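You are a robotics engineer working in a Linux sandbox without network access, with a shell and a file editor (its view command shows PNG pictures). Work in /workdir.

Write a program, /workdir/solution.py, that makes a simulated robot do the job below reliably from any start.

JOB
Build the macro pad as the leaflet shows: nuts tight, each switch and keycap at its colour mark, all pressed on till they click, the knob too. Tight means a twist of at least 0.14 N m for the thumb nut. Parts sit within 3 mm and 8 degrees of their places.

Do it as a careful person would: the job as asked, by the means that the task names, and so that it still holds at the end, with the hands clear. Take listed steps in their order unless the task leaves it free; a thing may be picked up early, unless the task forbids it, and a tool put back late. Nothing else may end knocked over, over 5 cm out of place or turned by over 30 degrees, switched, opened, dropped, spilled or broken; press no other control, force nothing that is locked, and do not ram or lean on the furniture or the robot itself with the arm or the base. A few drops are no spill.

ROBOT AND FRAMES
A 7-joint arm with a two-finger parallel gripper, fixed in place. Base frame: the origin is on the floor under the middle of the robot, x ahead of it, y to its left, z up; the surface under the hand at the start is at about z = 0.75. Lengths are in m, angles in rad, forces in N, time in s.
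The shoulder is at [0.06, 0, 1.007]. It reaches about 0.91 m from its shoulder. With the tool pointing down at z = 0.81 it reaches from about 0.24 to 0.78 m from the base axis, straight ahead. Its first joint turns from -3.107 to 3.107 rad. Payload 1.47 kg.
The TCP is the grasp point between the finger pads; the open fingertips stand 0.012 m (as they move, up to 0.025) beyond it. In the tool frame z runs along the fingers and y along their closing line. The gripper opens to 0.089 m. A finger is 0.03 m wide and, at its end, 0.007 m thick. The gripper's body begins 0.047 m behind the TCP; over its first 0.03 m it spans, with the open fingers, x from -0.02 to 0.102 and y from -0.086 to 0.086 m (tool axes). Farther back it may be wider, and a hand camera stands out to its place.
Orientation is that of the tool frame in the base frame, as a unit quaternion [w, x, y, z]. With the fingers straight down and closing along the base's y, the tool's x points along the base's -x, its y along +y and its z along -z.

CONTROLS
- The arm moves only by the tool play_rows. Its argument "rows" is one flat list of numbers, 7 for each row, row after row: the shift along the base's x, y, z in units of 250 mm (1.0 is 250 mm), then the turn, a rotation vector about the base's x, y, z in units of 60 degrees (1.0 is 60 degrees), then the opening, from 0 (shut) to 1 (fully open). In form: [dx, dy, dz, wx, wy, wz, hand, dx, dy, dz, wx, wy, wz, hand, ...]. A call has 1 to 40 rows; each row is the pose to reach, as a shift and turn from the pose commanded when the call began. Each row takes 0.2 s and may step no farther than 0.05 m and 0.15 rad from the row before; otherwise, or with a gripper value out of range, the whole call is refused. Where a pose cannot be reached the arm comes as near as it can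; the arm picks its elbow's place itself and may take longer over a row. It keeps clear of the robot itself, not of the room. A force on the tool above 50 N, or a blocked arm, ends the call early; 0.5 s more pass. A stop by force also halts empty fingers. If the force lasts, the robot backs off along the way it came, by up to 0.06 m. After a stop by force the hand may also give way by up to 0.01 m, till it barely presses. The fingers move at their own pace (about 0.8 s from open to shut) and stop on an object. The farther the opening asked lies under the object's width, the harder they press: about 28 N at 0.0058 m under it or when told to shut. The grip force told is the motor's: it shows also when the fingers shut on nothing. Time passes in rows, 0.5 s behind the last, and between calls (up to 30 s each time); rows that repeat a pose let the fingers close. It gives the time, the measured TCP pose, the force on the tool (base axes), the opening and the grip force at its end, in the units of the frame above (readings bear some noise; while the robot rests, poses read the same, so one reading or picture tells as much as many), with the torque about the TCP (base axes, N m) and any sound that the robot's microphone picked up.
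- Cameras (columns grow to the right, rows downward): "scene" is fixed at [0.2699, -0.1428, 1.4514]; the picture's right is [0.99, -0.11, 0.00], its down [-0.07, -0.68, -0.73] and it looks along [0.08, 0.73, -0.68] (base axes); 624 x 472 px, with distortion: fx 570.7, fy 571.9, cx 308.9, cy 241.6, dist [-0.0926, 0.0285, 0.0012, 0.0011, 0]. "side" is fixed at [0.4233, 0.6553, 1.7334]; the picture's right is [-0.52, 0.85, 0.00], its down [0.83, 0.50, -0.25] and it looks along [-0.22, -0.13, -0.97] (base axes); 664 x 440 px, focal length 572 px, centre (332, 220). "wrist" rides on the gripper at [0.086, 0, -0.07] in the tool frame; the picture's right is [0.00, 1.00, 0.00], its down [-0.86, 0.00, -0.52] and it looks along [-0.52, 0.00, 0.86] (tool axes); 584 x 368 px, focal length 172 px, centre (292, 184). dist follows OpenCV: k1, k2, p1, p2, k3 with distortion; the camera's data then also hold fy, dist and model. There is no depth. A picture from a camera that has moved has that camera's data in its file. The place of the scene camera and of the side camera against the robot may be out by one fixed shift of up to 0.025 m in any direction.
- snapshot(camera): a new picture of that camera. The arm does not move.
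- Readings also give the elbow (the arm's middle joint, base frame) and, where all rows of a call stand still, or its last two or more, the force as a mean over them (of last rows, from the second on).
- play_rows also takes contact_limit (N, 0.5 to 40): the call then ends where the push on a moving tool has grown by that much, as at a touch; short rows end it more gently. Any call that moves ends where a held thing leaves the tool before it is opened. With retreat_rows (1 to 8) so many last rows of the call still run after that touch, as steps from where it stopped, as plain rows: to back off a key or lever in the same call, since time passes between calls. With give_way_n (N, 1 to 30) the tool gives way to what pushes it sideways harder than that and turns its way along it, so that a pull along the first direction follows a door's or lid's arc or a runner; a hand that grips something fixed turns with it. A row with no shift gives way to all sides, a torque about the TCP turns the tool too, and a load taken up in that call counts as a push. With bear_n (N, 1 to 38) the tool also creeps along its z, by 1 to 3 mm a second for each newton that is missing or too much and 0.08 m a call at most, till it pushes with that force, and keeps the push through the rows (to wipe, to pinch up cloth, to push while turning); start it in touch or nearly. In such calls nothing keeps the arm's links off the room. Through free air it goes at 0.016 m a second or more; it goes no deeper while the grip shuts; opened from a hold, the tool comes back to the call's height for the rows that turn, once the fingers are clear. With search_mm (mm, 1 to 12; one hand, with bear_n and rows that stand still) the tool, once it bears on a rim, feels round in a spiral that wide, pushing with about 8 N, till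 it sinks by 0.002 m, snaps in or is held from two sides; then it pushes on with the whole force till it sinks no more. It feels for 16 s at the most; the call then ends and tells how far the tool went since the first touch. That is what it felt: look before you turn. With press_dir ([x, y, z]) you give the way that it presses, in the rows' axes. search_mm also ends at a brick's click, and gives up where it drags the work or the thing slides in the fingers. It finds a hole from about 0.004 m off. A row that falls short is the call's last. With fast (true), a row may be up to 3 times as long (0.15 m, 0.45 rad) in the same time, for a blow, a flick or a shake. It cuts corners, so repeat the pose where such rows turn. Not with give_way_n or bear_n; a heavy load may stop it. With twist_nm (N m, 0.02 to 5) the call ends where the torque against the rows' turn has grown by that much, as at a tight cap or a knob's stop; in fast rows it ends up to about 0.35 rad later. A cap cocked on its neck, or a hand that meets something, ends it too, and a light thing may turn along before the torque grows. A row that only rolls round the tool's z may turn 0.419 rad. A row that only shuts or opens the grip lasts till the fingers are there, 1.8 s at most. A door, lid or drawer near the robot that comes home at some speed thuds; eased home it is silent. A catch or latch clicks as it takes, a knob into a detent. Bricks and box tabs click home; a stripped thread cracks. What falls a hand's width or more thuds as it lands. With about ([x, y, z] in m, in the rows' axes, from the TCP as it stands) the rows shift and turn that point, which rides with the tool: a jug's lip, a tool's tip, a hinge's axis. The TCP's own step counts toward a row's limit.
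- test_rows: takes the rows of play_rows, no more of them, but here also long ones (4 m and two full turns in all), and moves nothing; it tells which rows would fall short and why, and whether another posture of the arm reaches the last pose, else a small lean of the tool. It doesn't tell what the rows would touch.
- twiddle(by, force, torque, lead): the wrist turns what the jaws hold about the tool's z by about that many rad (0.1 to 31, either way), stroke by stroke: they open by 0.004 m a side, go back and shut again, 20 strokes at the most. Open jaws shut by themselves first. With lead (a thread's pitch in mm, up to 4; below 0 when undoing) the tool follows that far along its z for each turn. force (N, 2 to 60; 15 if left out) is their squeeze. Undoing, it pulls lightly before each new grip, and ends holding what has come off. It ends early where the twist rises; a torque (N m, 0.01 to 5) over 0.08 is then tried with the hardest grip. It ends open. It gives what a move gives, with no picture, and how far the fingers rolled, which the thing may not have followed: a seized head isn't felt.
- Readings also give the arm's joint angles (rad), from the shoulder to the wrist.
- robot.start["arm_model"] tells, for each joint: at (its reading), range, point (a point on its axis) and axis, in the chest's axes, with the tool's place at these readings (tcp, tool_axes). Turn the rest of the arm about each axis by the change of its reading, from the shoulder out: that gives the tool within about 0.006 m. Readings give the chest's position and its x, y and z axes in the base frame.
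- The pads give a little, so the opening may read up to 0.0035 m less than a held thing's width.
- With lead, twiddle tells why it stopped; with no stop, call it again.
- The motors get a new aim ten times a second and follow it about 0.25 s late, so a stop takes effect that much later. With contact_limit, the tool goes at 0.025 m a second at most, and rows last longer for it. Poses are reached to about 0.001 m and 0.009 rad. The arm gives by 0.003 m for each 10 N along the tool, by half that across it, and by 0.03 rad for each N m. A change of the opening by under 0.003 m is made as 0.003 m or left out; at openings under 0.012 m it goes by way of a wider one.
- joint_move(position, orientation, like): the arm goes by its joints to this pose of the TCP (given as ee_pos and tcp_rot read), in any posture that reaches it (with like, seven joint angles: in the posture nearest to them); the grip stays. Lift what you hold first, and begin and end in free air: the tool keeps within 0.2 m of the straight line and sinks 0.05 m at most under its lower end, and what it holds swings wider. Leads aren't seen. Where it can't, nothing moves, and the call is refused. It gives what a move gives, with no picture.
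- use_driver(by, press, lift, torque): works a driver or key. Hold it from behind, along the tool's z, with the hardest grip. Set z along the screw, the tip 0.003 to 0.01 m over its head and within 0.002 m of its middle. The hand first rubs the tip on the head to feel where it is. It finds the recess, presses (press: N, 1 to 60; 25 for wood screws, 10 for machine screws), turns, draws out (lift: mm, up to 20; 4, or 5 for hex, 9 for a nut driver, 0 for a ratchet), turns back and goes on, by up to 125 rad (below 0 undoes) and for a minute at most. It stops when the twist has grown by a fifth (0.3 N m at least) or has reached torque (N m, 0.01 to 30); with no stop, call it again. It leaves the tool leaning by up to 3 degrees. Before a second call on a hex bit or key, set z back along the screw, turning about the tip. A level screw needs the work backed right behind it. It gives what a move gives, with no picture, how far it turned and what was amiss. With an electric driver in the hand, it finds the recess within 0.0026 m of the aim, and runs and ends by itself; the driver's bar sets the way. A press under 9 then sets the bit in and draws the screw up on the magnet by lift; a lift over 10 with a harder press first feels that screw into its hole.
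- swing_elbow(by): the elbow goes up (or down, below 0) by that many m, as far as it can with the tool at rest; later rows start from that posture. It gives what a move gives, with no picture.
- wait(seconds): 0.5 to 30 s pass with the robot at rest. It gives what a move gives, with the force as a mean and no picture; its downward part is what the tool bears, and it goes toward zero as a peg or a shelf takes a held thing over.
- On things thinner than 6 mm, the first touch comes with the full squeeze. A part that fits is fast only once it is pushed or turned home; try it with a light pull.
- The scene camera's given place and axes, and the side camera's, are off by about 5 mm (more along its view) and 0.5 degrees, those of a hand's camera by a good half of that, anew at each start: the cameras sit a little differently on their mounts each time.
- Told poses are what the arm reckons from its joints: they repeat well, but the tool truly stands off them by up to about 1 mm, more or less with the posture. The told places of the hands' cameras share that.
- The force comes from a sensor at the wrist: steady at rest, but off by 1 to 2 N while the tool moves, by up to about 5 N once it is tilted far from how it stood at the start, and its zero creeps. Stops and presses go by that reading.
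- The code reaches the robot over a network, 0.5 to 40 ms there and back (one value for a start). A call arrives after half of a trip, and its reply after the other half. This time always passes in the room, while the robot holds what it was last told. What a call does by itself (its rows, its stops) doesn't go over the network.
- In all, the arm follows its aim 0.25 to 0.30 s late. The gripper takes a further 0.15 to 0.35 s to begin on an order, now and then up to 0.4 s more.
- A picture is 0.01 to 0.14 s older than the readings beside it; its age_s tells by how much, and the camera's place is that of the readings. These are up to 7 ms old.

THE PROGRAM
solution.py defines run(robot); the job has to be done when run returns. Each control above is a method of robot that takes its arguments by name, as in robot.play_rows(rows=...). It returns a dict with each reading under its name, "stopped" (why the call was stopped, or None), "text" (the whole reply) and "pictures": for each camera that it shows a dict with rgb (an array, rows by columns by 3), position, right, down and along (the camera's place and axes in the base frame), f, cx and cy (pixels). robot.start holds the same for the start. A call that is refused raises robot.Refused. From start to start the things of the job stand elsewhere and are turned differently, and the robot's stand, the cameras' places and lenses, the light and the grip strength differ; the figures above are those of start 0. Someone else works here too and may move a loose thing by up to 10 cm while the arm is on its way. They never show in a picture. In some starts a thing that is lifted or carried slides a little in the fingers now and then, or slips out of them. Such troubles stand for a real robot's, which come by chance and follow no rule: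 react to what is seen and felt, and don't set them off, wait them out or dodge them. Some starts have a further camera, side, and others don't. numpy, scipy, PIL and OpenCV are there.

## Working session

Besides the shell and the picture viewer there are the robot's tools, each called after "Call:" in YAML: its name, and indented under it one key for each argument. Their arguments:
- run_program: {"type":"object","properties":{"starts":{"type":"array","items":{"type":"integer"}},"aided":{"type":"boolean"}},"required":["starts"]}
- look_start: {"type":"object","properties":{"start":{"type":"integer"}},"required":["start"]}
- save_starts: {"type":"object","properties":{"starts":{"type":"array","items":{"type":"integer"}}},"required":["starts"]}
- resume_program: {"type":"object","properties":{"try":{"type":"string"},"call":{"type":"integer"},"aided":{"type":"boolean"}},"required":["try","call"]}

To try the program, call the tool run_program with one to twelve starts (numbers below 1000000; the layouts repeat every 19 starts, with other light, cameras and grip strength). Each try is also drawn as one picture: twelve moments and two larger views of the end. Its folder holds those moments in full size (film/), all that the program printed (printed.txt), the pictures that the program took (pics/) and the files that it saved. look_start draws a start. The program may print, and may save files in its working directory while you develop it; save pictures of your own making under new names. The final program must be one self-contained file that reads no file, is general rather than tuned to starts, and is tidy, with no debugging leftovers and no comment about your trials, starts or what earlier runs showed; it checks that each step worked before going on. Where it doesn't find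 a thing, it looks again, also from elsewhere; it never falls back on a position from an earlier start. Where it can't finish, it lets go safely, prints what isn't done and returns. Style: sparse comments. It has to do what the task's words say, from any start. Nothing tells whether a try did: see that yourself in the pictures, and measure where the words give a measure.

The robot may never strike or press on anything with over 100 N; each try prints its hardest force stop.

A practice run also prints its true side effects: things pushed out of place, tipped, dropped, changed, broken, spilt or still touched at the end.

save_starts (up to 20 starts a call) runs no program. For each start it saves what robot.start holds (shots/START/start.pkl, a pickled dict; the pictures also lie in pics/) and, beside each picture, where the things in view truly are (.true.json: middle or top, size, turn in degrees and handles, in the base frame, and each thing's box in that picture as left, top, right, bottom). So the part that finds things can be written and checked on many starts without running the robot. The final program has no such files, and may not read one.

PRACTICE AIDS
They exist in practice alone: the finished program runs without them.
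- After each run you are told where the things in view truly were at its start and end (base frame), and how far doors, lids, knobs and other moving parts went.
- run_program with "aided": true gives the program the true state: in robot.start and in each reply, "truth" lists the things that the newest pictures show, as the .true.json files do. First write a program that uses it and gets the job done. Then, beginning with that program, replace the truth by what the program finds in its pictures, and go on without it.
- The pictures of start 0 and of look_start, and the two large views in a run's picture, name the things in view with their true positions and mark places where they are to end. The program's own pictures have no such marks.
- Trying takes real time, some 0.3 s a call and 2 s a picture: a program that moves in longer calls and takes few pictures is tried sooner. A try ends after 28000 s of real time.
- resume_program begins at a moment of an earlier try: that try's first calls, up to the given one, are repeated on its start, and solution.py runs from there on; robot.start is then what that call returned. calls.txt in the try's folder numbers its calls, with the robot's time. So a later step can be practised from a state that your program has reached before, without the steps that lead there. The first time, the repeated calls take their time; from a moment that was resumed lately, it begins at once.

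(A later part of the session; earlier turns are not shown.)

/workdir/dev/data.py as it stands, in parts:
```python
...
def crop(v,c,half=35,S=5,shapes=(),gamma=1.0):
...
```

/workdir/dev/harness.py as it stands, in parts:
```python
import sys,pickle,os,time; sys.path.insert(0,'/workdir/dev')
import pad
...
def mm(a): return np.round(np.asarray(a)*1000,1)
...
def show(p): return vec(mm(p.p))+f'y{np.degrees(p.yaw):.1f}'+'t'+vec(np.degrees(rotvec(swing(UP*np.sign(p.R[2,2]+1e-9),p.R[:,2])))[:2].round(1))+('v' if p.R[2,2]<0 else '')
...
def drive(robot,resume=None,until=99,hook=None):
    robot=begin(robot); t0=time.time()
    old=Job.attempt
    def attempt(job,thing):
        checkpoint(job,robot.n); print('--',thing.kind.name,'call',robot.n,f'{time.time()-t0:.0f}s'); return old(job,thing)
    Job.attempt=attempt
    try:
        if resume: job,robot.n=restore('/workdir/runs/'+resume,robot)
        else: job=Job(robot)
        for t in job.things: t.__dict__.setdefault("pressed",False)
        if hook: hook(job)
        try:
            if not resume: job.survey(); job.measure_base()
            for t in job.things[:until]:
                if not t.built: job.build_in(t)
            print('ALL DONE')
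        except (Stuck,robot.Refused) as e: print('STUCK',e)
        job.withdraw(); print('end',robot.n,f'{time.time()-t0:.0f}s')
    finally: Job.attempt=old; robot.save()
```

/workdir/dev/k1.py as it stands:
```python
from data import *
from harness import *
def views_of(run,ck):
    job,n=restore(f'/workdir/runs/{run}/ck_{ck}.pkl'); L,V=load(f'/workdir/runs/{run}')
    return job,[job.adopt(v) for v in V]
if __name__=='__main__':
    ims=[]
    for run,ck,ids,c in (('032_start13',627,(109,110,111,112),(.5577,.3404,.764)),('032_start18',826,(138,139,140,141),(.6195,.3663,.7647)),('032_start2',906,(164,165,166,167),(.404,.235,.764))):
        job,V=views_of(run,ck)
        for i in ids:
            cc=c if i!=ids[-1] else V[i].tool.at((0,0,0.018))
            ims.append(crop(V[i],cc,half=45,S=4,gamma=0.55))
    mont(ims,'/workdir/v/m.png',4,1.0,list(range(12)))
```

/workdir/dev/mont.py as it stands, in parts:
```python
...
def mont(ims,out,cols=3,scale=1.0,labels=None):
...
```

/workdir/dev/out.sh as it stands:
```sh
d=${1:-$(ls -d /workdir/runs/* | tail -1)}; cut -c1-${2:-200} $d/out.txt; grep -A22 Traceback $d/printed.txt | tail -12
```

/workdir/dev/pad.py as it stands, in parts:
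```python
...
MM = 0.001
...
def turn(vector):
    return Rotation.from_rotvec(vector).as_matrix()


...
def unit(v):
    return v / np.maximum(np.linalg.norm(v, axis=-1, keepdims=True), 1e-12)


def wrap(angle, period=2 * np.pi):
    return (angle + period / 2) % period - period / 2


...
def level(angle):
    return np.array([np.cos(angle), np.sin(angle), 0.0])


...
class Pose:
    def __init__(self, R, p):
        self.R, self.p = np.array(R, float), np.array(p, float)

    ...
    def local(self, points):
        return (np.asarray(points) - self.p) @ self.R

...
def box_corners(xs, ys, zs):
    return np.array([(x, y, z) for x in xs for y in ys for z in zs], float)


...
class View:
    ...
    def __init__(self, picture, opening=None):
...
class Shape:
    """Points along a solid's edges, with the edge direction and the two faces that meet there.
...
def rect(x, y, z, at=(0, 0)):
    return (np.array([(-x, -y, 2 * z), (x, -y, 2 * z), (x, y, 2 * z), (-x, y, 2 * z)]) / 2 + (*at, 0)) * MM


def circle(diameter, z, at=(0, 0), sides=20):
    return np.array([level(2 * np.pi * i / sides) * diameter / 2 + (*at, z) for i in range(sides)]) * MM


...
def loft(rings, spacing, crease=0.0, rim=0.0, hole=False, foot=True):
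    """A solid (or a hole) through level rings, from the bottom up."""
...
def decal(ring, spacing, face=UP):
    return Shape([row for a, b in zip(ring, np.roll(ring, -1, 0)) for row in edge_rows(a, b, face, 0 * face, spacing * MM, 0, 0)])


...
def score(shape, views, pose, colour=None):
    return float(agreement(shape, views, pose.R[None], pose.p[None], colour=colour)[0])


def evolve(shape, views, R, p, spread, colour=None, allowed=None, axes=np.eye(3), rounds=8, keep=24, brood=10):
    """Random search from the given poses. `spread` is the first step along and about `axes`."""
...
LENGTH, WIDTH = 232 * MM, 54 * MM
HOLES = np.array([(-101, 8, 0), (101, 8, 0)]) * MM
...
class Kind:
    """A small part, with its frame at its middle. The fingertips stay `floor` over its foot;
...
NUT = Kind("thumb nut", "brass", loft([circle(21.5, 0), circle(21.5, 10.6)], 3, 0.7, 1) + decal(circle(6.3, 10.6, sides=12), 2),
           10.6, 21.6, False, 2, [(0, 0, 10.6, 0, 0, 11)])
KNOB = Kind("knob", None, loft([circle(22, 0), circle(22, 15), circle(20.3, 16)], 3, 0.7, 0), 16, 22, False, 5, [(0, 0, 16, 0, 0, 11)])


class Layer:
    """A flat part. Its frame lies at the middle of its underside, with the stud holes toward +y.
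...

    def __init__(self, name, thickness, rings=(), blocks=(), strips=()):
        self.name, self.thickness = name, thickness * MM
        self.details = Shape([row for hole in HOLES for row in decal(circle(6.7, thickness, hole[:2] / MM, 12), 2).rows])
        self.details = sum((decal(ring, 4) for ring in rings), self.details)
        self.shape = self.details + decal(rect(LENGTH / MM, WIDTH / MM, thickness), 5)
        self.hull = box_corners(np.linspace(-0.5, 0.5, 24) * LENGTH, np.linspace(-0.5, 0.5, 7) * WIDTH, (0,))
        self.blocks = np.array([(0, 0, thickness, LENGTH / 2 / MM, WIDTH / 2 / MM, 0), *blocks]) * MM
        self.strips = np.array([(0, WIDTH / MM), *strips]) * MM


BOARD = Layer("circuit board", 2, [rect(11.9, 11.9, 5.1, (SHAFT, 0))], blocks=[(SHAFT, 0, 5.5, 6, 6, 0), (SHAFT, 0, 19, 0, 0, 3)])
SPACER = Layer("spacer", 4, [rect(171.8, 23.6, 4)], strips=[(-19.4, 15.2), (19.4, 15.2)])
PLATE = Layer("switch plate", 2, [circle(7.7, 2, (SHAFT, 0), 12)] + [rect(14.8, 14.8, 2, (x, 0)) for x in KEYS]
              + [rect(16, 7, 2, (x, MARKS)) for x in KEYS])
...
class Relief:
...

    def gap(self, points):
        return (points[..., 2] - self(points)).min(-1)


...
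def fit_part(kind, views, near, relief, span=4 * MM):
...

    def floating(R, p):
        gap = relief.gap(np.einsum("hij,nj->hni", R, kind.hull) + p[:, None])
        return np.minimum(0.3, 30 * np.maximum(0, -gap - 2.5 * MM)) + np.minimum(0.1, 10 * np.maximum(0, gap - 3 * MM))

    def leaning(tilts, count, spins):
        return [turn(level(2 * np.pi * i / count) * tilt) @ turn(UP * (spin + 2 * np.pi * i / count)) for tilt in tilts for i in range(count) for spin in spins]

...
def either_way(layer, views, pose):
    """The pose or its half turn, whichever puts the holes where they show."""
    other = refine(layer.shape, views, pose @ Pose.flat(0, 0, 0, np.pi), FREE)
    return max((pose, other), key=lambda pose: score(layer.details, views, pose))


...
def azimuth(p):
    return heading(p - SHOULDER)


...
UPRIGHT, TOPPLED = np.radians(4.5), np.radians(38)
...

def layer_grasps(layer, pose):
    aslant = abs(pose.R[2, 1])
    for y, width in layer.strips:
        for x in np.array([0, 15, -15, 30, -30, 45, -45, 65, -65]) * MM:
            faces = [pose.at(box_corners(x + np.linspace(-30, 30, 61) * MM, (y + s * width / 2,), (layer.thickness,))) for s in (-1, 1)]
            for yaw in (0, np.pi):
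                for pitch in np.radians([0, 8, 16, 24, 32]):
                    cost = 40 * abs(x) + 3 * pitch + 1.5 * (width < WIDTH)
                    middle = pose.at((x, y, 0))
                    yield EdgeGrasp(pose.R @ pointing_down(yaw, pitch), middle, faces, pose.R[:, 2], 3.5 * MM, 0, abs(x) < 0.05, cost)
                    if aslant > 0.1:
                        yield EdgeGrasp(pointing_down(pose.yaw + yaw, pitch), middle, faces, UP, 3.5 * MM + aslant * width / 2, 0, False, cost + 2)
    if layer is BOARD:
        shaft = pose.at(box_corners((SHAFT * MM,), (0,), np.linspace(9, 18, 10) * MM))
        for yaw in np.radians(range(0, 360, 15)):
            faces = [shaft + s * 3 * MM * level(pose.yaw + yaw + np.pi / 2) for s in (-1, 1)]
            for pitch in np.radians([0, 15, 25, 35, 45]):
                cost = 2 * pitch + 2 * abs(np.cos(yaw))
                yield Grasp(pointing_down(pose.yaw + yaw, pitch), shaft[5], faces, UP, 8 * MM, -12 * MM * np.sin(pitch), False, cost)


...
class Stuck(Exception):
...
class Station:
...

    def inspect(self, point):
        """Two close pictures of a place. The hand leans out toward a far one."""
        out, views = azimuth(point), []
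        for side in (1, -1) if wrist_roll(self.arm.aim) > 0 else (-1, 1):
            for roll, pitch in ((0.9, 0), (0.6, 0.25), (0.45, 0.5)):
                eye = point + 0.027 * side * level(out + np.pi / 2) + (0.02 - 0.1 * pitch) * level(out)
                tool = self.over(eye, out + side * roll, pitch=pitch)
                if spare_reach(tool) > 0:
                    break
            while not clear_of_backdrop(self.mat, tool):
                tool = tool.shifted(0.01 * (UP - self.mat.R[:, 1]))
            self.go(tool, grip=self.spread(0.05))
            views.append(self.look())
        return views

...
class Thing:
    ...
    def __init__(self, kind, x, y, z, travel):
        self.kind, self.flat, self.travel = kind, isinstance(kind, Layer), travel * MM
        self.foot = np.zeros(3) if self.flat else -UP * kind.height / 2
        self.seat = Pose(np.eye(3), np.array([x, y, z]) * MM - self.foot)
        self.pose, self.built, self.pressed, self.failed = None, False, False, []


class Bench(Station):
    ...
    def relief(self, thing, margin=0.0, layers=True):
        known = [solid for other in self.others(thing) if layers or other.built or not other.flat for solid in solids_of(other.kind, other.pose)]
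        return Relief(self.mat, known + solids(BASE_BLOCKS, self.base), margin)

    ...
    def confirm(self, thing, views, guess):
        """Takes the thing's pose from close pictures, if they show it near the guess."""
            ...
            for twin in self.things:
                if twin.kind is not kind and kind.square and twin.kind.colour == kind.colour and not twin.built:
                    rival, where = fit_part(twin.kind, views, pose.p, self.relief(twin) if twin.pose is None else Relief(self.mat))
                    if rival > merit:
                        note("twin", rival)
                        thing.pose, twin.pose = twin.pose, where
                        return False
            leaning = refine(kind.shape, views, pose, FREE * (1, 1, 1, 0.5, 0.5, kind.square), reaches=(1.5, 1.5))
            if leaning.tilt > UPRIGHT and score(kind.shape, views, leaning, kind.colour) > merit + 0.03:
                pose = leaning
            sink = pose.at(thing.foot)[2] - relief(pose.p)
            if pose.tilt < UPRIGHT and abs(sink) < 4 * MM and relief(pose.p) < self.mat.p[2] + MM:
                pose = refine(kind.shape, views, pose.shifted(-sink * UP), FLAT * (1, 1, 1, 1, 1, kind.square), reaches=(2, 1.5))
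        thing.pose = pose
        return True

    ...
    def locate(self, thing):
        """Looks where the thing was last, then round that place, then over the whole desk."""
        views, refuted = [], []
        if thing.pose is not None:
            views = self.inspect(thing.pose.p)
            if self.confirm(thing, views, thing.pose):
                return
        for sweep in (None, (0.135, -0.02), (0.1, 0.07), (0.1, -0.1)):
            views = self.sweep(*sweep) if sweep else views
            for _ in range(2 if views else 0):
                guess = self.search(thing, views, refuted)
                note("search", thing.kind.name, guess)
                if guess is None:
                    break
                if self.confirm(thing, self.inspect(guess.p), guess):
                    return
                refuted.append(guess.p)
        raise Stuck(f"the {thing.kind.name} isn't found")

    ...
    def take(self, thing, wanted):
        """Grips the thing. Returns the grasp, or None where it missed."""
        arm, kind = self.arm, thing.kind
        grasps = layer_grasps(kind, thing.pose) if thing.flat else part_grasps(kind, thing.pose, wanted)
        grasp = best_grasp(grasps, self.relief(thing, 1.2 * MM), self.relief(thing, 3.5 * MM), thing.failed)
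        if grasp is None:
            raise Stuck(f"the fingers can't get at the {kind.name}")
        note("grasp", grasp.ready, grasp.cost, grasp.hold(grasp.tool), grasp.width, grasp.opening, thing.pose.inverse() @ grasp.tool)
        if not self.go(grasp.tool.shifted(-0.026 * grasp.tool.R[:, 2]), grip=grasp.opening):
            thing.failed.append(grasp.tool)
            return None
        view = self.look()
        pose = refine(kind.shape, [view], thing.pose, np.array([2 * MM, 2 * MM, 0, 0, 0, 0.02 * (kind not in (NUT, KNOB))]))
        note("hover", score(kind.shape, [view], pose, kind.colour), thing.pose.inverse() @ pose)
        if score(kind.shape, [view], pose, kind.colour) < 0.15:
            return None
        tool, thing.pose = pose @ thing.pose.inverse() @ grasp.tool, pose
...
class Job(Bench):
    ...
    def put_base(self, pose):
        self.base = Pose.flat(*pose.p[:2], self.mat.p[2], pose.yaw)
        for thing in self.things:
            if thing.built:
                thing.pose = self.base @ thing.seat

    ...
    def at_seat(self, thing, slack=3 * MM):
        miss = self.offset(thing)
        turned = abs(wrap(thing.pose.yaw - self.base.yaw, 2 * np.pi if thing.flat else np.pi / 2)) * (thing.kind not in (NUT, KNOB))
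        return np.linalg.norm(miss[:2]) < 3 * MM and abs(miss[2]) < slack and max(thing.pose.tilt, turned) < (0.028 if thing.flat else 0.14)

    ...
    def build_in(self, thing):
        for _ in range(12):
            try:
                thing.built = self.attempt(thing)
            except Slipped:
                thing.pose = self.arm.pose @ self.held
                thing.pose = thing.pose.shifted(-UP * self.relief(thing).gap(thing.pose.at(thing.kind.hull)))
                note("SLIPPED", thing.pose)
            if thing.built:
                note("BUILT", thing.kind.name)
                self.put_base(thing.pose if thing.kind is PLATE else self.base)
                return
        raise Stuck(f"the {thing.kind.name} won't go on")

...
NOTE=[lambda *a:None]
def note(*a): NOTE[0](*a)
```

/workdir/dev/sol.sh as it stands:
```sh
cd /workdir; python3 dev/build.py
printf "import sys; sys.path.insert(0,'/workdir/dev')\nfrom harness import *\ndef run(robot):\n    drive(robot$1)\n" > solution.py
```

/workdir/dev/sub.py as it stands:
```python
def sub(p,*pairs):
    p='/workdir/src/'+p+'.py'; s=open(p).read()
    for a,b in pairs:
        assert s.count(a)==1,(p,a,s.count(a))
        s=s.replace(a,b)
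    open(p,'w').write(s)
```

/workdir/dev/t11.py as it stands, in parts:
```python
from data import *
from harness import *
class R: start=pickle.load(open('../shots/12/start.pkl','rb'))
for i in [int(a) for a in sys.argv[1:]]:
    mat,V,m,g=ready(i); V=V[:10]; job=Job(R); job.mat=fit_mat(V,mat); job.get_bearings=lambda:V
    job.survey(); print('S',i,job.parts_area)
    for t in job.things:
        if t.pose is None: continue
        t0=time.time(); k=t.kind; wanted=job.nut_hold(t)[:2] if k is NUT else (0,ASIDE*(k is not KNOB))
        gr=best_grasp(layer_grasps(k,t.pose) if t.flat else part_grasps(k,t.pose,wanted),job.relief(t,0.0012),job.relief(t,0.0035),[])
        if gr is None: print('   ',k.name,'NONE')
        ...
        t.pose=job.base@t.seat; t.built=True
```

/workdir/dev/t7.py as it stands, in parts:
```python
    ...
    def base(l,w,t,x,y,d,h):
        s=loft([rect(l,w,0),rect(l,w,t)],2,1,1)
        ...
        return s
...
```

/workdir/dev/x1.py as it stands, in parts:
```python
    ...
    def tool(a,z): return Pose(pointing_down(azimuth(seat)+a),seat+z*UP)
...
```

```bash
cd /workdir/dev; cat > /tmp/e.py <<'E'
import sys; sys.path.insert(0,'/workdir/dev')
from sub import sub
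sub('e_parts',
("""KNOB = Kind("knob", None, loft([circle(22, 0), circle(22, 15), circle(20.3, 16)], 3, 0.7, 0), 16, 22, False, 5, [(0, 0, 16, 0, 0, 11)])
""","""# the knob's side mirrors what it stands on, so its top counts twice
KNOB = Kind("knob", None, loft([circle(22, 0), circle(22, 15), circle(20.3, 16)], 3, 0.7, 0) + decal(circle(21.4, 16), 3),
            16, 22, False, 5, [(0, 0, 16, 0, 0, 11)])
"""),
("""    def __init__(self, name, thickness, rings=(), blocks=(), strips=()):
        self.name, self.thickness = name, thickness * MM
        self.details = Shape([row for hole in HOLES for row in decal(circle(6.7, thickness, hole[:2] / MM, 12), 2).rows])
        self.details = sum((decal(ring, 4) for ring in rings), self.details)
""","""    def __init__(self, name, thickness, rings=(), window=(), blocks=(), strips=()):
        self.name, self.thickness = name, thickness * MM
        holes = Shape([row for hole in HOLES for row in decal(circle(6.7, thickness, hole[:2] / MM, 12), 2).rows])
        self.lopsided = sum((decal(ring, 4) for ring in rings), holes)
        self.details = sum((decal(ring, 4) for ring in window), self.lopsided)
"""),
("""Layer("spacer", 4, [rect(171.8, 23.6, 4)], strips""","""Layer("spacer", 4, window=[rect(171.8, 23.6, 4)], strips"""),
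("key=lambda pose: score(layer.details, views, pose))","key=lambda pose: score(layer.lopsided, views, pose))"),
("""    def gap(self, points):
""","""    def even(self, point):
        return np.ptp(self(point + box_corners(*[np.linspace(-15, 15, 7) * MM] * 2, (0,)))) < MM

    def gap(self, points):
"""),
("""
    def floating(R, p):
        gap = relief.gap(np.einsum("hij,nj->hni", R, kind.hull) + p[:, None])
        return np.minimum(0.3, 30 * np.maximum(0, -gap - 2.5 * MM)) + np.minimum(0.1, 10 * np.maximum(0, gap - 3 * MM))
""","""    unpropped = 0.15 * (relief.even(near) or kind is KNOB)

    def floating(R, p):
        gap = relief.gap(np.einsum("hij,nj->hni", R, kind.hull) + p[:, None])
        leans = (0.6 < R[:, 2, 2]) & (R[:, 2, 2] < 0.9999)
        return np.minimum(0.3, 30 * np.maximum(0, -gap - 2.5 * MM)) + np.minimum(0.1, 10 * np.maximum(0, gap - 3 * MM)) + unpropped * leans
"""))
sub('h_bench',
("""            if leaning.tilt > UPRIGHT and score(kind.shape, views, leaning, kind.colour) > merit + 0.03:
""","""            if leaning.tilt > UPRIGHT and score(kind.shape, views, leaning, kind.colour) > merit + (0.15 if relief.even(pose.p) or kind is KNOB else 0.03):
"""),
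("abs(sink) < 4 * MM and relief","sink < 4 * MM and relief"),
("""        if grasp is None:
            raise Stuck(f"the fingers can't get at the {kind.name}")
""","""        if grasp is None:
            note("no grasp")
            return None
"""),
("""            views = self.inspect(thing.pose.p)
            if self.confirm""","""            views = self.inspect(thing.pose.p, thing.tries)
            if self.confirm"""),
("self.inspect(guess.p), guess)","self.inspect(guess.p, thing.tries), guess)"),
("self.pose, self.built, self.pressed, self.failed = None, False, False, []","self.pose, self.built, self.pressed, self.failed, self.tries = None, False, False, [], 0"),
("layer_grasps(kind, thing.pose) if","layer_grasps(kind, thing.pose, bool(thing.failed)) if"),
)
sub('f_grasp',("def layer_grasps(layer, pose):\n",'def layer_grasps(layer, pose, missed):\n    """After a miss the fingertips\' corners are preferred, as something unseen may lie under the layer."""\n'),
("cost = 40 * abs(x) + 3 * pitch + 1.5 * (width < WIDTH)","cost = 40 * abs(x) + 3 * pitch + 1.5 * (width < WIDTH) + 4 * (missed and pitch < 0.2)"))
sub('g_eyes',("""    def inspect(self, point):
        \"\"\"Two close pictures of a place. The hand leans out toward a far one.\"\"\"
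        out, views = azimuth(point), []
""","""    def inspect(self, point, variant=0):
        \"\"\"Two close pictures of a place. The hand leans out toward a far one.\"\"\"
        out, views = azimuth(point), []
        aside, beyond = ((0.027, 0.02), (0.035, -0.01), (0.02, 0.035), (0.04, 0.01))[variant % 4]
"""),("eye = point + 0.027 * side * level(out + np.pi / 2) + (0.02 - 0.1 * pitch) * level(out)","eye = point + aside * side * level(out + np.pi / 2) + (beyond - 0.1 * pitch) * level(out)"))
sub('i_job',("2 * np.pi if thing.flat else np.pi / 2)) * (thing.kind not in (NUT, KNOB))","np.pi if thing.flat else np.pi / 2)) * (thing.kind not in (NUT, KNOB))"),
("""        for _ in range(12):
            try:
                thing.built""","""        for thing.tries in range(12):
            try:
                thing.built"""),
("self.put_base(thing.pose if thing.kind is PLATE else self.base)","self.put_base(thing.pose if thing.kind is PLATE and abs(wrap(thing.pose.yaw - self.base.yaw)) < 0.1 else self.base)"))
E
python3 /tmp/e.py; sed -i 's/t.__dict__.setdefault("pressed",False)/t.__dict__.setdefault("tries",0)/' harness.py; sed -i 's/layer_grasps(k,t.pose)/layer_grasps(k,t.pose,False)/' t11.py; cd ..; bash dev/sol.sh; cd dev; cat > k4.py <<'E'
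from k1 import *
pad.NOTE[0]=lambda *a:print('   ',*map(fmt,a))
for run,ck,ids,n in (('032_start13',627,(109,110),-1),('032_start13',646,(113,114),-1),('032_start18',826,(138,139),-1),('032_start18',845,(142,143),-1),('032_start2',906,(164,165),-1),('032_start9',887,(115,116),-2),('032_start9',907,(119,120),-2),('032_start9',846,(107,108),-3),('032_start12',95,(32,33),1),('032_start12',64,(24,25),1),('032_start1',181,(56,57),1)):
    job,V=views_of(run,ck); t=job.things[n]; print(job.confirm(t,[V[i] for i in ids],t.pose),show(t.pose),job.at_seat(t))
E
python3 k4.py; python3 t11.py 0 5 10 15 | grep -E "^S|knob|NONE"
```

```text
    confirm knob 0.68 [559 340.9 763.6]y0.0t[0 0]
True [558.9 340.8 763.1]y0.0t[0 0] False
    confirm knob 0.70 [545.4 354 763.6]y0.0t[0 0]
True [545.2 353.9 763.1]y0.0t[0 0] False
    confirm knob 0.66 [620.4 366.4 764.7]y0.0t[0 0]
True [620.3 366.3 763.7]y0.0t[0 0] False
    confirm knob 0.64 [584 385.8 765.3]y0.0t[0 0]
True [584 385.5 763.7]y0.0t[0 0] False
    confirm knob 0.71 [405.2 234.8 763]y0.0t[0 0]
True [405.2 234.8 763]y0.0t[0 0] False
    confirm purple keycap 0.67 [293.5 365.3 757.2]y-44.9t[17.9 -16.5]
True [293.5 365.3 757.2]y-44.9t[18 -16.6] False
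    confirm purple keycap 0.68 [326 399.8 756.2]y43.5t[0 0]
True [326.8 399.9 761.5]y43.1t[0 0] False
    confirm blue keycap 0.77 [148.8 508.2 757.7]y-51.7t[13.9 -18.4]
True [148.8 508.2 757.7]y-51.7t[13.9 -18.4] False
    confirm spacer 0.89 [458.6 447.1 771.4]y-44.9t[-0.5 0.4]
True [458.6 447.1 771.4]y-44.9t[-0.5 0.4] True
    confirm spacer 0.91 [150 520.7 763.6]y142.0t[-0.1 0.1]
True [150 520.7 763.6]y142.0t[-0.1 0.1] False
    confirm spacer 0.87 [530.5 514.6 771.5]y-45.1t[-0.5 0.1]
True [530.5 514.6 771.5]y-45.1t[-0.5 0.1] True
S 0 (np.float64(-0.039776709537820504), 0.2945)
S 5 (np.float64(0.012657799312486222), 0.2945)
S 10 (np.float64(-0.002097751500142065), 0.2945)
S 15 (np.float64(-0.020031617764053867), 0.2945)
```

```bash
cd /workdir; bash dev/out.sh runs/032_start9 150 | awk '/-- thumb nut/{f=1} /-- red switch/{f=0} f' | cut -c1-130 | head -90
```

```text
-- thumb nut call 173 168s
177/45 confirm thumb nut 0.85 [501.3 414.4 761.2]y0.0t[0 0]
177/45 grasp True 0.0m 0.62 21.5m 31.5m [0 0 22]y90.0t[0 0]v
180/46 hover 0.84 [-0 -0 0]y0.0t[0 0]
182/46 gripped 22.0m 23.50 [-0.1 0.5 -0.4] -0.3m
187/47 pad 0.60 0.44 [-0.1 -0.5 0]y-0.3t[0 0]
187/47 in hand 0.82 [0.3 -0.1 0.2]y0.0t[0 -0]
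193/47 nut on 2.8m [0.7 3.4 -0.3]
194/47 pushed 2.8m [0.3 2.7 2.1]
196/47 turned 3.5m [-1.1 2.8 1.5]
197/47 pull [0.4 4.8 -2.7]
204/47 stroke -2.00 [-1.1 2.6 -0.2] 29.8m 21.2m False
210/47 stroke -2.00 [-2.5 1.5 0.1] 11.6m 22.0m False
216/47 stroke -2.00 [-0.2 0 -0.3] -9.8m 21.6m False
222/47 stroke -2.00 [-0.3 0 0] 20.0m 21.6m False
228/47 stroke -2.00 [0 -0.1 0.5] -29.9m 22.0m False
234/47 stroke -2.00 [-0.1 0.8 -0.2] -20.5m 21.2m False
240/47 stroke -2.00 [-0.3 -0.3 -0.1] -19.9m 22.0m False
246/47 stroke -0.88 [0.7 0.1 0] -39.9m 21.6m True
259/47 snug [inf 22 17 18 14 10 12 8 8 3 1 4 10 15]
264/47 stroke 2.25 [0.1 0.2 0.2] -10.1m 21.6m True
274/47 snug [inf 23 17 16 13 11 11 8 8 6 2]
278/47 stroke 2.22 [-1.7 -1.2 0.6] -9.5m 21.6m True
289/47 snug [inf 19.1 20 15 11 11 9 11 5 7 4 4]
293/47 stroke 2.20 [-0.5 0.1 0] 20.0m 21.6m True
304/47 snug [inf 17 18 11 14 8 10 9 7 1 -0 3]
308/47 stroke 2.19 [0.1 0.5 0.8] 10.3m 21.6m True
316/47 snug [inf 17 17 13 13 7 7 3 1]
320/47 stroke 2.15 [0.6 1.4 0.1] 50.5m 21.6m True
333/47 snug [inf 17 20 17 17 16 15 12 10 9 6 5 8 11]
337/47 stroke 2.08 [1 -0.2 0] -9.5m 21.6m True
350/47 snug [inf 16 18 15 14 12 11 9 7 1 8 13 19 23]
357/49 pad 0.56 0.52 [-0.2 -0 0]y-0.3t[0 0]
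-- thumb nut call 357 370s
361/51 confirm thumb nut 0.80 [464.9 520 783.5]y0.0t[0 0]
366/51 stroke 2.04 [0.9 0.3 0.3] -30.0m 21.6m True
375/51 snug [inf 14 16 12 12 9.9 7.9 5 4.9 4.9]
380/51 stroke -2.00 [2 1.3 -0.1] -10.9m 21.6m False
385/51 stroke 2.05 [-1.3 -1.4 0.9] -28.4m 21.6m True
398/51 snug [inf 17.1 16 16 12 9.9 10 8 6 1 9 14 14.9 21]
402/51 stroke 2.02 [0.2 1.3 0] -57.7m 21.6m True
415/51 snug [inf 20.1 18 16 13 12.1 10 8 2 7.7 11 16 21 20.7]
419/51 stroke 2.05 [-0.4 -0.4 0.7] 19.5m 21.6m True
429/51 snug [inf 19.9 16.9 15.9 13.9 11.9 11.9 7.9 7.9 1.9 6.8]
433/51 stroke 2.05 [-0.2 -0.2 0.1] 20.0m 21.6m True
446/51 snug [inf 21 18 16 13 13 11 9 5 -0 5 9.9 13 21]
450/51 stroke 0.97 [0 0 0.2] -49.8m 21.6m True
463/51 snug [inf 19 17 15 14 11 9 8 5 3 8 14 18 25]
469/53 pad 0.55 0.48 [0.7 0.4 0]y-0.2t[0 0]
469/53 confirm thumb nut 0.78 [464.6 519.7 783.2]y0.0t[0 0]
469/53 BUILT thumb nut
-- thumb nut call 469 469s
473/55 confirm thumb nut 0.77 [591.9 396.4 757.7]y-0.6t[9.3 14.7]
473/55 grasp False 8.00 0.47 21.4m 31.4m [-6.2 3.7 22.8]y-30.6t[-8.9 -15]v
476/56 hover 0.70 [-0.4 0.3 -0.1]y-0.0t[-0 -0]
477/56 touched [-0.3 0.6 -0.6]mm 0.7m
479/56 gripped 22.4m 23.00 [0.6 0.7 -0.3] -0.6m
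482/57 in hand 0.60 [-0.7 0.1 -0.6]y-0.0t[0 -19.7]
482/57 set down [535 413.8 785.5]y41.1t[24.4 -28]v
-- thumb nut call 488 485s
492/59 confirm thumb nut 0.88 [547.9 424 761.5]y0.0t[0 0]
492/59 grasp True 0.0m 0.62 21.5m 31.5m [0 0 22]y90.0t[0 0]v
495/60 hover 0.84 [-0.2 0.1 0]y0.0t[0 0]
497/60 gripped 21.2m 23.30 [0.4 0.8 -0.6] -0.2m
502/61 pad 0.63 0.44 [-1.6 -1.2 0]y-0.5t[0 0]
502/61 in hand 0.76 [0.2 0 0.2]y0.0t[0 -0]
506/61 nut on 2.0m [0.3 1.1 -0.3]
507/61 pushed 2.0m [0.1 0.3 0.5]
509/61 turned 2.8m [0.7 0.2 0.4]
510/61 pull [0.6 1 -3.9]
517/61 stroke -2.00 [-0.7 -0.7 0.3] -0.3m 22.0m False
523/61 stroke -2.00 [0 0.4 0.3] -10.6m 21.6m False
529/61 stroke -2.00 [0.4 0.7 -0.6] -10.2m 21.6m False
535/61 stroke -2.00 [0.3 0.1 0.5] -20.1m 22.0m False
541/61 stroke -2.00 [-0.3 0 0] 30.9m 21.2m False
547/61 stroke -2.00 [0 -0.2 0] -9.9m 22.0m False
553/61 stroke -2.00 [-0.7 -0.4 0.7] 0.0m 21.6m False
559/61 stroke -2.00 [0 0.4 -0.2] 19.4m 21.6m False
564/61 stroke 1.53 [-0.7 -0.6 -0.3] -19.9m 21.6m True
565/61 snug [inf 26]
571/63 pad 0.60 0.53 [1.3 1.2 0]y0.8t[0 0]
571/63 confirm thumb nut 0.75 [322.7 663.9 783]y0.0t[0 0]
571/63 BUILT thumb nut
```

```bash
cd /workdir/dev; cat > k2.py <<'E'
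from k1 import *
job,V=views_of('032_start9',469); ims=[]
for i,c in ((53,(.5919,.3964,.7577)),(54,(.5919,.3964,.7577)),(55,(.5919,.3964,.7577)),(56,None)):
    ims.append(crop(V[i],c or V[i].tool.at((0,0,0.018)),half=40,S=4,gamma=0.55))
mont(ims,'/workdir/v/m.png',4,1.0,list(range(12)))
E
python3 k2.py
```

```text
(no output)
```

View /workdir/v/m.png

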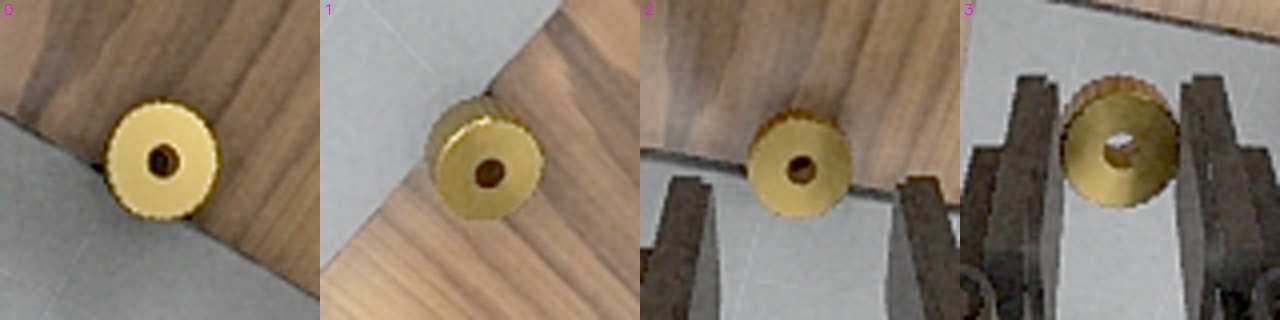

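```bash
cd /workdir; bash dev/out.sh runs/032_start2 130 | awk -F'[/ ]' '$1>475 && $1<704' | head -70
```

```text
480/81 confirm blue switch 0.80 [406.2 371.7 764.1]y45.7t[0 0]
480/81 grasp True 0.15 0.39 15.5m 25.5m [0 -5 23.2]y90.0t[0 0]v
483/82 hover 0.67 [0.1 -0.5 0]y-0.1t[0 0]
485/82 gripped 15.6m 27.90 [0.2 0.2 0] 0.4m
490/83 pad 0.78 0.64 [0.4 0.2 0]y0.0t[0 0]
490/83 in hand 0.54 [0.2 -0 0.2]y-0.0t[-0 -13.2]
492/84 in hand 0.53 [0.1 -0.1 0]y-0.0t[0 0]
492/84 set down [356.1 441.9 784.7]y56.2t[11 -7.4]v
502/86 confirm blue switch 0.80 [362.7 451.8 762.7]y56.4t[0 0]
502/86 grasp True 0.15 0.39 15.5m 25.5m [0 -5 23.2]y90.0t[0 0]v
505/87 hover 0.71 [0 -0.7 0]y-0.1t[0 0]
507/87 gripped 15.6m 27.40 [0.2 -0.1 -0.1] -0.2m
512/88 pad 0.80 0.66 [0 -0.2 0]y-0.0t[0 0]
512/88 in hand 0.55 [0.4 -0.1 0.3]y0.0t[0 -13.8]
514/89 in hand 0.54 [0 -0 -0]y0.0t[-0 -0]
514/89 set down [356.2 442 783.9]y56.2t[11.6 -7.7]v
524/91 confirm blue switch 0.80 [362.6 452.1 763.9]y56.5t[0 0]
524/91 grasp True 0.15 0.39 15.5m 25.5m [0 -5 23.2]y90.0t[0 0]v
527/92 hover 0.68 [-0.2 -1 0]y-0.3t[0 0]
529/92 gripped 15.6m 27.60 [0.1 0.1 -0.2] -0.4m
534/93 pad 0.78 0.61 [0.2 0.1 0]y-0.0t[0 0]
534/93 in hand 0.57 [0.2 -0 0.1]y0.0t[0 -16.6]
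536/94 in hand 0.59 [0.1 -0.1 0]y0.0t[-0 -0]
536/94 set down [355.7 441.3 783.7]y56.2t[13.8 -9.2]v
546/96 confirm blue switch 0.80 [363.1 451.9 763.1]y55.6t[0 0]
546/96 grasp True 0.15 0.39 15.5m 25.5m [0 -5 23.2]y90.0t[0 0]v
549/97 hover 0.73 [-0.1 -1.1 0]y-0.1t[0 0]
551/97 gripped 15.6m 27.40 [0.2 0 -0.2] 0.2m
556/98 pad 0.79 0.66 [-0 -0.1 0]y0.0t[0 0]
556/98 in hand 0.56 [0.2 -0.1 0.1]y-0.0t[-0 -12.3]
558/99 in hand 0.56 [0.1 -0 0]y-0.0t[0 0]
558/99 set down [356.2 442 784.5]y56.2t[10.1 -6.8]v
568/101 confirm blue switch 0.80 [363.3 452.8 763]y55.8t[0 0]
568/101 grasp True 0.15 0.39 15.5m 25.5m [0 -5 23.2]y90.0t[0 0]v
571/102 hover 0.69 [-0.1 -0.9 0]y0.1t[0 0]
573/102 gripped 15.6m 28.10 [0.1 -0.1 0] 0.0m
578/103 pad 0.79 0.63 [0 -0.1 0]y0.0t[0 0]
578/103 in hand 0.55 [0.2 0 0.1]y0.0t[-0 -11]
580/104 in hand 0.55 [-0 0 -0]y0.0t[-0 0]
580/104 set down [356.3 442.4 784.4]y56.2t[9 -6.1]v
590/106 confirm blue switch 0.79 [363.1 452.8 763.1]y56.0t[0 0]
590/106 grasp True 0.15 0.39 15.5m 25.5m [0 -5 23.2]y90.0t[0 0]v
593/107 hover 0.69 [-0.1 -1 0]y0.0t[0 0]
595/107 gripped 15.6m 27.80 [0 -0.1 0] -0.4m
600/108 pad 0.78 0.62 [-0.2 0.2 0]y-0.0t[0 0]
600/108 in hand 0.57 [0.3 -0 0.2]y0.0t[0 -15.1]
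602/109 in hand 0.57 [0 -0 0]y0.0t[-0 0]
602/109 set down [356 441.8 783.6]y56.2t[12.5 -8.4]v
612/111 confirm blue switch 0.80 [362.9 451.9 763.5]y56.2t[0 0]
612/111 grasp True 0.15 0.39 15.5m 25.5m [0 5 23.2]y-90.0t[0 0]v
615/112 hover 0.71 [-0.1 0.6 0]y0.1t[0 0]
617/112 gripped 15.6m 28.20 [0 0 -0.5] -0.3m
623/113 pad 0.78 0.61 [0.3 -0.2 0]y0.0t[0 0]
623/113 in hand 0.54 [0.3 -0 0.1]y-0.0t[-0 -18.8]
625/114 in hand 0.55 [0.1 -0.1 -0.1]y-0.0t[0 0]
625/114 set down [355.1 440.4 783.9]y56.2t[15.5 -10.4]v
635/116 confirm blue switch 0.79 [363.1 453.1 763.5]y57.1t[0 0]
635/116 grasp True 0.15 0.39 15.5m 25.5m [0 5 23.2]y-90.0t[0 0]v
638/117 hover 0.73 [0.1 0.9 0]y-0.0t[0 0]
640/117 gripped 15.6m 28.10 [0.4 0.1 -0.2] -0.2m
646/118 pad 0.79 0.67 [-0.2 0.1 0]y0.0t[0 0]
646/118 in hand 0.53 [0.4 -0 0.3]y0.0t[-0 -15.2]
648/119 in hand 0.54 [0.2 -0 0.1]y-0.0t[-0 0]
648/119 set down [355.5 441.1 783.8]y56.2t[12.5 -8.4]v
658/121 confirm blue switch 0.79 [363.1 452.5 763.3]y56.9t[0 0]
658/121 grasp True 0.15 0.39 15.5m 25.5m [0 -5 23.2]y90.0t[0 0]v
661/122 hover 0.68 [-0.2 -0.9 0]y-0.1t[0 0]
663/122 gripped 15.6m 27.70 [-0.2 -0.2 -0.1] -0.7m
668/123 pad 0.79 0.66 [-0 0.2 0]y-0.0t[0 0]
668/123 in hand 0.54 [0.4 -0.1 0.3]y-0.0t[-0 -17]
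```

```bash
cd /workdir; bash dev/out.sh runs/032_start18 130 | awk -F'[/ ]' '$1>221 && $1<548' | grep -v "stroke.*False" | head -70; echo;  bash dev/out.sh runs/032_start13 130 | awk -F'[/ ]' '$1>205 && $1<357' | grep -v "stroke.*False"| head -40
```

```text
225/60 confirm thumb nut 0.87 [579.2 467.6 760.7]y0.0t[0 0]
225/60 grasp True 0.0m 0.62 21.5m 31.5m [0 0 22]y90.0t[0 0]v
228/61 hover 0.87 [0 -0.2 0]y0.0t[0 0]
230/61 gripped 21.2m 27.90 [-0.1 -0.1 0.5] -0.2m
235/62 pad 0.59 0.44 [0.1 -0.1 0]y-0.2t[0 0]
235/62 in hand 0.80 [0.3 -0.2 0.2]y0.0t[0 -0]
239/62 nut on 2.5m [-0.2 -0.5 0.2]
240/62 pushed 2.5m [-0.3 -0.2 2.3]
242/62 turned 3.0m [-2.7 1.2 1.3]
243/62 pull [-2.1 1.7 -0.9]
248/63 pad 0.17 -0.10 [-0 -0.3 0]y-0.1t[0 0]
270/73 find pad 0.63 [446.3 563.8 775.2]y-58.2t[0.3 0.1]
274/74 pad 0.68 0.48 [0.2 -0.7 0]y-0.3t[0 0]
274/74 in hand 0.69 [1.5 0.1 1.4]y0.0t[0 -0]
280/74 nut on -2.5m [-0.1 -0.6 0.3]
281/74 pushed -2.6m [-0.2 -0.2 2.1]
283/74 turned 0.2m [0.6 -1.7 -1.6]
284/74 pull [-0.1 -0.5 -7.3]
338/74 stroke -57.6m [0.1 0.9 0.2] -0.16 21.2m True
340/74 snug [inf 17 23]
346/76 pad 0.56 0.58 [0.5 0.5 0]y0.2t[0 0]
346/76 confirm thumb nut 0.80 [506.6 481.4 783]y0.0t[0 0]
346/76 BUILT thumb nut
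350/78 confirm thumb nut 0.81 [641.3 478.6 761.3]y-2.4t[-6.3 4]
350/78 grasp False 8.84 0.59 21.4m 31.4m [-1 -1.7 23.4]y59.6t[21.3 -12.5]v
353/79 hover 0.76 [0.2 -0 0]y0.0t[0 0]
354/79 touched [0.3 -0 -0.3]mm 0.6m
356/79 gripped 21.6m 27.50 [-0.2 0.3 0.9] -0.5m
359/80 in hand 0.60 [-0.5 0 -0.4]y0.0t[-0 -15.6]
359/80 set down [563.9 395.6 785]y38.1t[24.9 -31.7]v
370/82 confirm thumb nut 0.86 [572.3 401.1 761.6]y0.0t[0 0]
370/82 grasp True 0.54 0.56 21.5m 31.5m [0 4.5 24]y90.0t[8.6 -0]v
373/83 hover 0.84 [-0.1 0.2 0]y0.0t[0 0]
375/83 gripped 22.0m 27.80 [0 -0.4 0.1] -0.1m
380/84 pad 0.36 0.44 [-1.4 -0.7 0]y-0.2t[0 0]
380/84 in hand 0.77 [-0.3 0.2 -0.4]y-0.0t[-0 0]
386/84 nut on -0.8m [0 -0.5 0.9]
387/84 pushed -0.8m [-0.2 0 2.3]
388/84 turned 1.8m [-1 -3.8 -2.1]
389/84 pull [-0.4 -0.8 -7.5]
494/84 stroke -0.29 [0.3 0.7 0] -50.6m 21.6m True
496/84 snug [inf 18.6 24.7]
503/86 pad 0.59 0.52 [0.4 0.6 0]y0.4t[0 0]
503/86 confirm thumb nut 0.73 [399.8 653.7 783.1]y0.0t[0 0]
503/86 BUILT thumb nut
507/88 confirm red switch 0.79 [460.7 462.3 763.8]y38.1t[0 0]
507/88 grasp False 8.24 0.34 15.5m 25.5m [-8 -0 23.2]y0.0t[0 0]v
510/89 hover 0.51 [-0.7 -0.3 0]y-0.2t[0 0]
512/89 gripped 15.6m 27.90 [0.3 -0.5 -0.2] 0.0m
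515/90 in hand 0.63 [-0.4 0.1 -0.2]y-0.0t[0 0]
515/90 set down [437.6 437.1 786.4]y49.2t[0.1 -0.1]v
525/92 confirm red switch 0.83 [443 443.1 764.3]y50.5t[0 0]
525/92 grasp True 0.15 0.39 15.5m 25.5m [0 -5 23.2]y90.0t[0 0]v
528/93 hover 0.79 [0.2 -1.1 0]y-0.1t[0 0]
530/93 gripped 15.6m 27.70 [0.3 -0.5 0.1] 0.0m
535/94 pad 0.77 0.75 [-0.3 -0.3 0]y-0.0t[0 0]
535/94 in hand 0.48 [-0 0 0.2]y-0.0t[0 0]
539/94 search -0.4m [-0.1 -2.9 -8]mm False stopped in row 10: it sank and bears again, or is held from two sides;
540/94 bear -0.7m False
547/94 press 16 [-3 -6.9 15.4] True -0.2m
547/94 BUILT red switch

209/48 confirm thumb nut 0.74 [618.9 360 758.4]y0.2t[24 21.1]
209/48 grasp False 8.00 0.61 21.3m 31.3m [-8.3 8.2 19.1]y135.4t[-22.1 -22.4]v
212/49 hover 0.56 [0.2 -0.2 0.2]y-0.0t[-0 0]
213/49 touched [0.3 0.6 -0.4]mm 0.6m
215/49 gripped 21.2m 28.20 [0.8 -0.4 0] 0.4m
218/50 in hand 0.63 [1.3 0 1.1]y-0.0t[0 14.4]
218/50 set down [580 389.3 790.2]y-66.4t[0 0]v
230/52 confirm thumb nut 0.86 [581.6 385.3 760.1]y0.0t[0 0]
230/52 grasp True 0.0m 0.62 21.5m 31.5m [0 0 22]y90.0t[0 0]v
233/53 hover 0.84 [0.1 -0.1 0]y0.0t[0 0]
235/53 gripped 21.6m 28.20 [0.5 -0.3 -0.3] -0.0m
240/54 pad 0.64 0.39 [0.3 -0.6 0]y-0.2t[0 0]
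240/54 in hand 0.80 [-0.3 0.1 -0.4]y0.0t[0 0]
244/54 nut on 1.7m [-0.1 0.4 0.2]
245/54 pushed 1.7m [-2.4 1.2 2.4]
247/54 turned 2.3m [-0.8 0.3 2.6]
248/54 pull [0.3 2 -3.7]
297/54 stroke -0.65 [1 1.3 0.1] -89.7m 21.2m True
299/54 snug [inf 18 24]
305/56 pad 0.60 0.54 [-0.1 0.3 0]y0.5t[0 0]
305/56 confirm thumb nut 0.73 [358.2 627.9 782.4]y0.0t[0 0]
305/56 BUILT thumb nut
309/58 confirm red switch 0.82 [398.4 461.1 763.3]y51.3t[0 0]
309/58 grasp True 0.15 0.39 15.5m 25.5m [0 -5 23.2]y90.0t[0 0]v
312/59 hover 0.76 [0.1 -1 0]y0.1t[0 0]
314/59 gripped 15.6m 27.30 [0.2 -0.5 -0.3] 0.1m
319/60 pad 0.72 0.74 [-0.7 -0.2 0]y0.3t[0 0]
319/60 in hand 0.56 [-0.3 0 -0.2]y0.0t[0 -13.1]
321/61 in hand 0.56 [-0.1 0 -0.1]y0.0t[-0 -0]
321/61 set down [356.4 514.3 783.9]y60.0t[11.4 -6.6]v
331/63 confirm red switch 0.82 [362.2 524.6 763.2]y60.6t[0 0]
331/63 grasp True 0.15 0.39 15.5m 25.5m [0 5 23.2]y-90.0t[0 0]v
334/64 hover 0.74 [-0.2 0.8 0]y-0.0t[0 0]
336/64 gripped 15.6m 27.60 [0.1 -0.3 -0.1] -0.0m
342/65 pad 0.72 0.73 [0.2 -0.1 0]y-0.1t[0 0]
342/65 in hand 0.51 [0.1 0 0.1]y-0.0t[0 -0]
348/65 search -0.6m [0.8 -2.8 -8.1]mm False stopped in row 10: it sank and bears again, or is held from two sides;
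349/65 bear -0.9m False
356/65 press 16 [-3.3 -7.5 16] True -0.5m
356/65 BUILT red switch
```

```bash
cd /workdir/dev; cat > k2.py <<'E'
from k1 import *
ims=[]
for run,ck,i,name,tilt in (('032_start2',475,82,'blue',-13.2),('032_start2',475,92,'blue',-16),('032_start13',305,59,'red',-13.1),('032_start13',305,64,'red',0)):
    job,V=views_of(run,ck); v=V[i]; k=SWITCHES[name]
    held=Pose(np.diag([1.,-1,-1]),(0.005,0,0.0232))
    c=v.tool.at(held.p); row=[crop(v,c,half=28,S=6,gamma=0.6)]
    for t in (0,-14):
        g=v.tool@Pose(turn(EY*np.radians(t))@held.R,held.p)
        sight=unit(g.p-v.camera.p)
        p=evolve(k.shape,[v],g.R[None],g.p[None],np.array([1.5*MM,0.3*MM,1.5*MM,0,0,0]),k.colour,lambda R,p:15*np.linalg.norm(p-g.p,axis=1)+25*abs((p-g.p)@sight),v.tool.R,keep=12,brood=16)[0]
        print(run,i,t,f'{score(k.shape,[v],p,k.colour):.2f} {score(k.shape,[v],p):.2f}',mm(v.tool.local(p.p)))
        row.append(crop(v,c,half=28,S=6,gamma=0.6,shapes=[(k.shape,p)]))
    ims+=row
mont(ims,'/workdir/v/m.png',3,1.0,list(range(12)))
E
python3 k2.py
```

```text
032_start2 82 0 0.54 0.50 [ 4.8 -0.  23. ]
032_start2 82 -14 0.54 0.45 [ 5.3  0.  23.5]
032_start2 92 0 0.54 0.40 [ 4.8 -0.1 23. ]
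032_start2 92 -14 0.59 0.46 [ 4.7  0.7 22.9]
032_start13 59 0 0.54 0.43 [ 4.6  0.3 22.9]
032_start13 59 -14 0.56 0.47 [ 4.6  0.  22.9]
032_start13 64 0 0.59 0.50 [ 5.2 -0.  23.4]
032_start13 64 -14 0.57 0.46 [ 5.  -0.  23.2]
```

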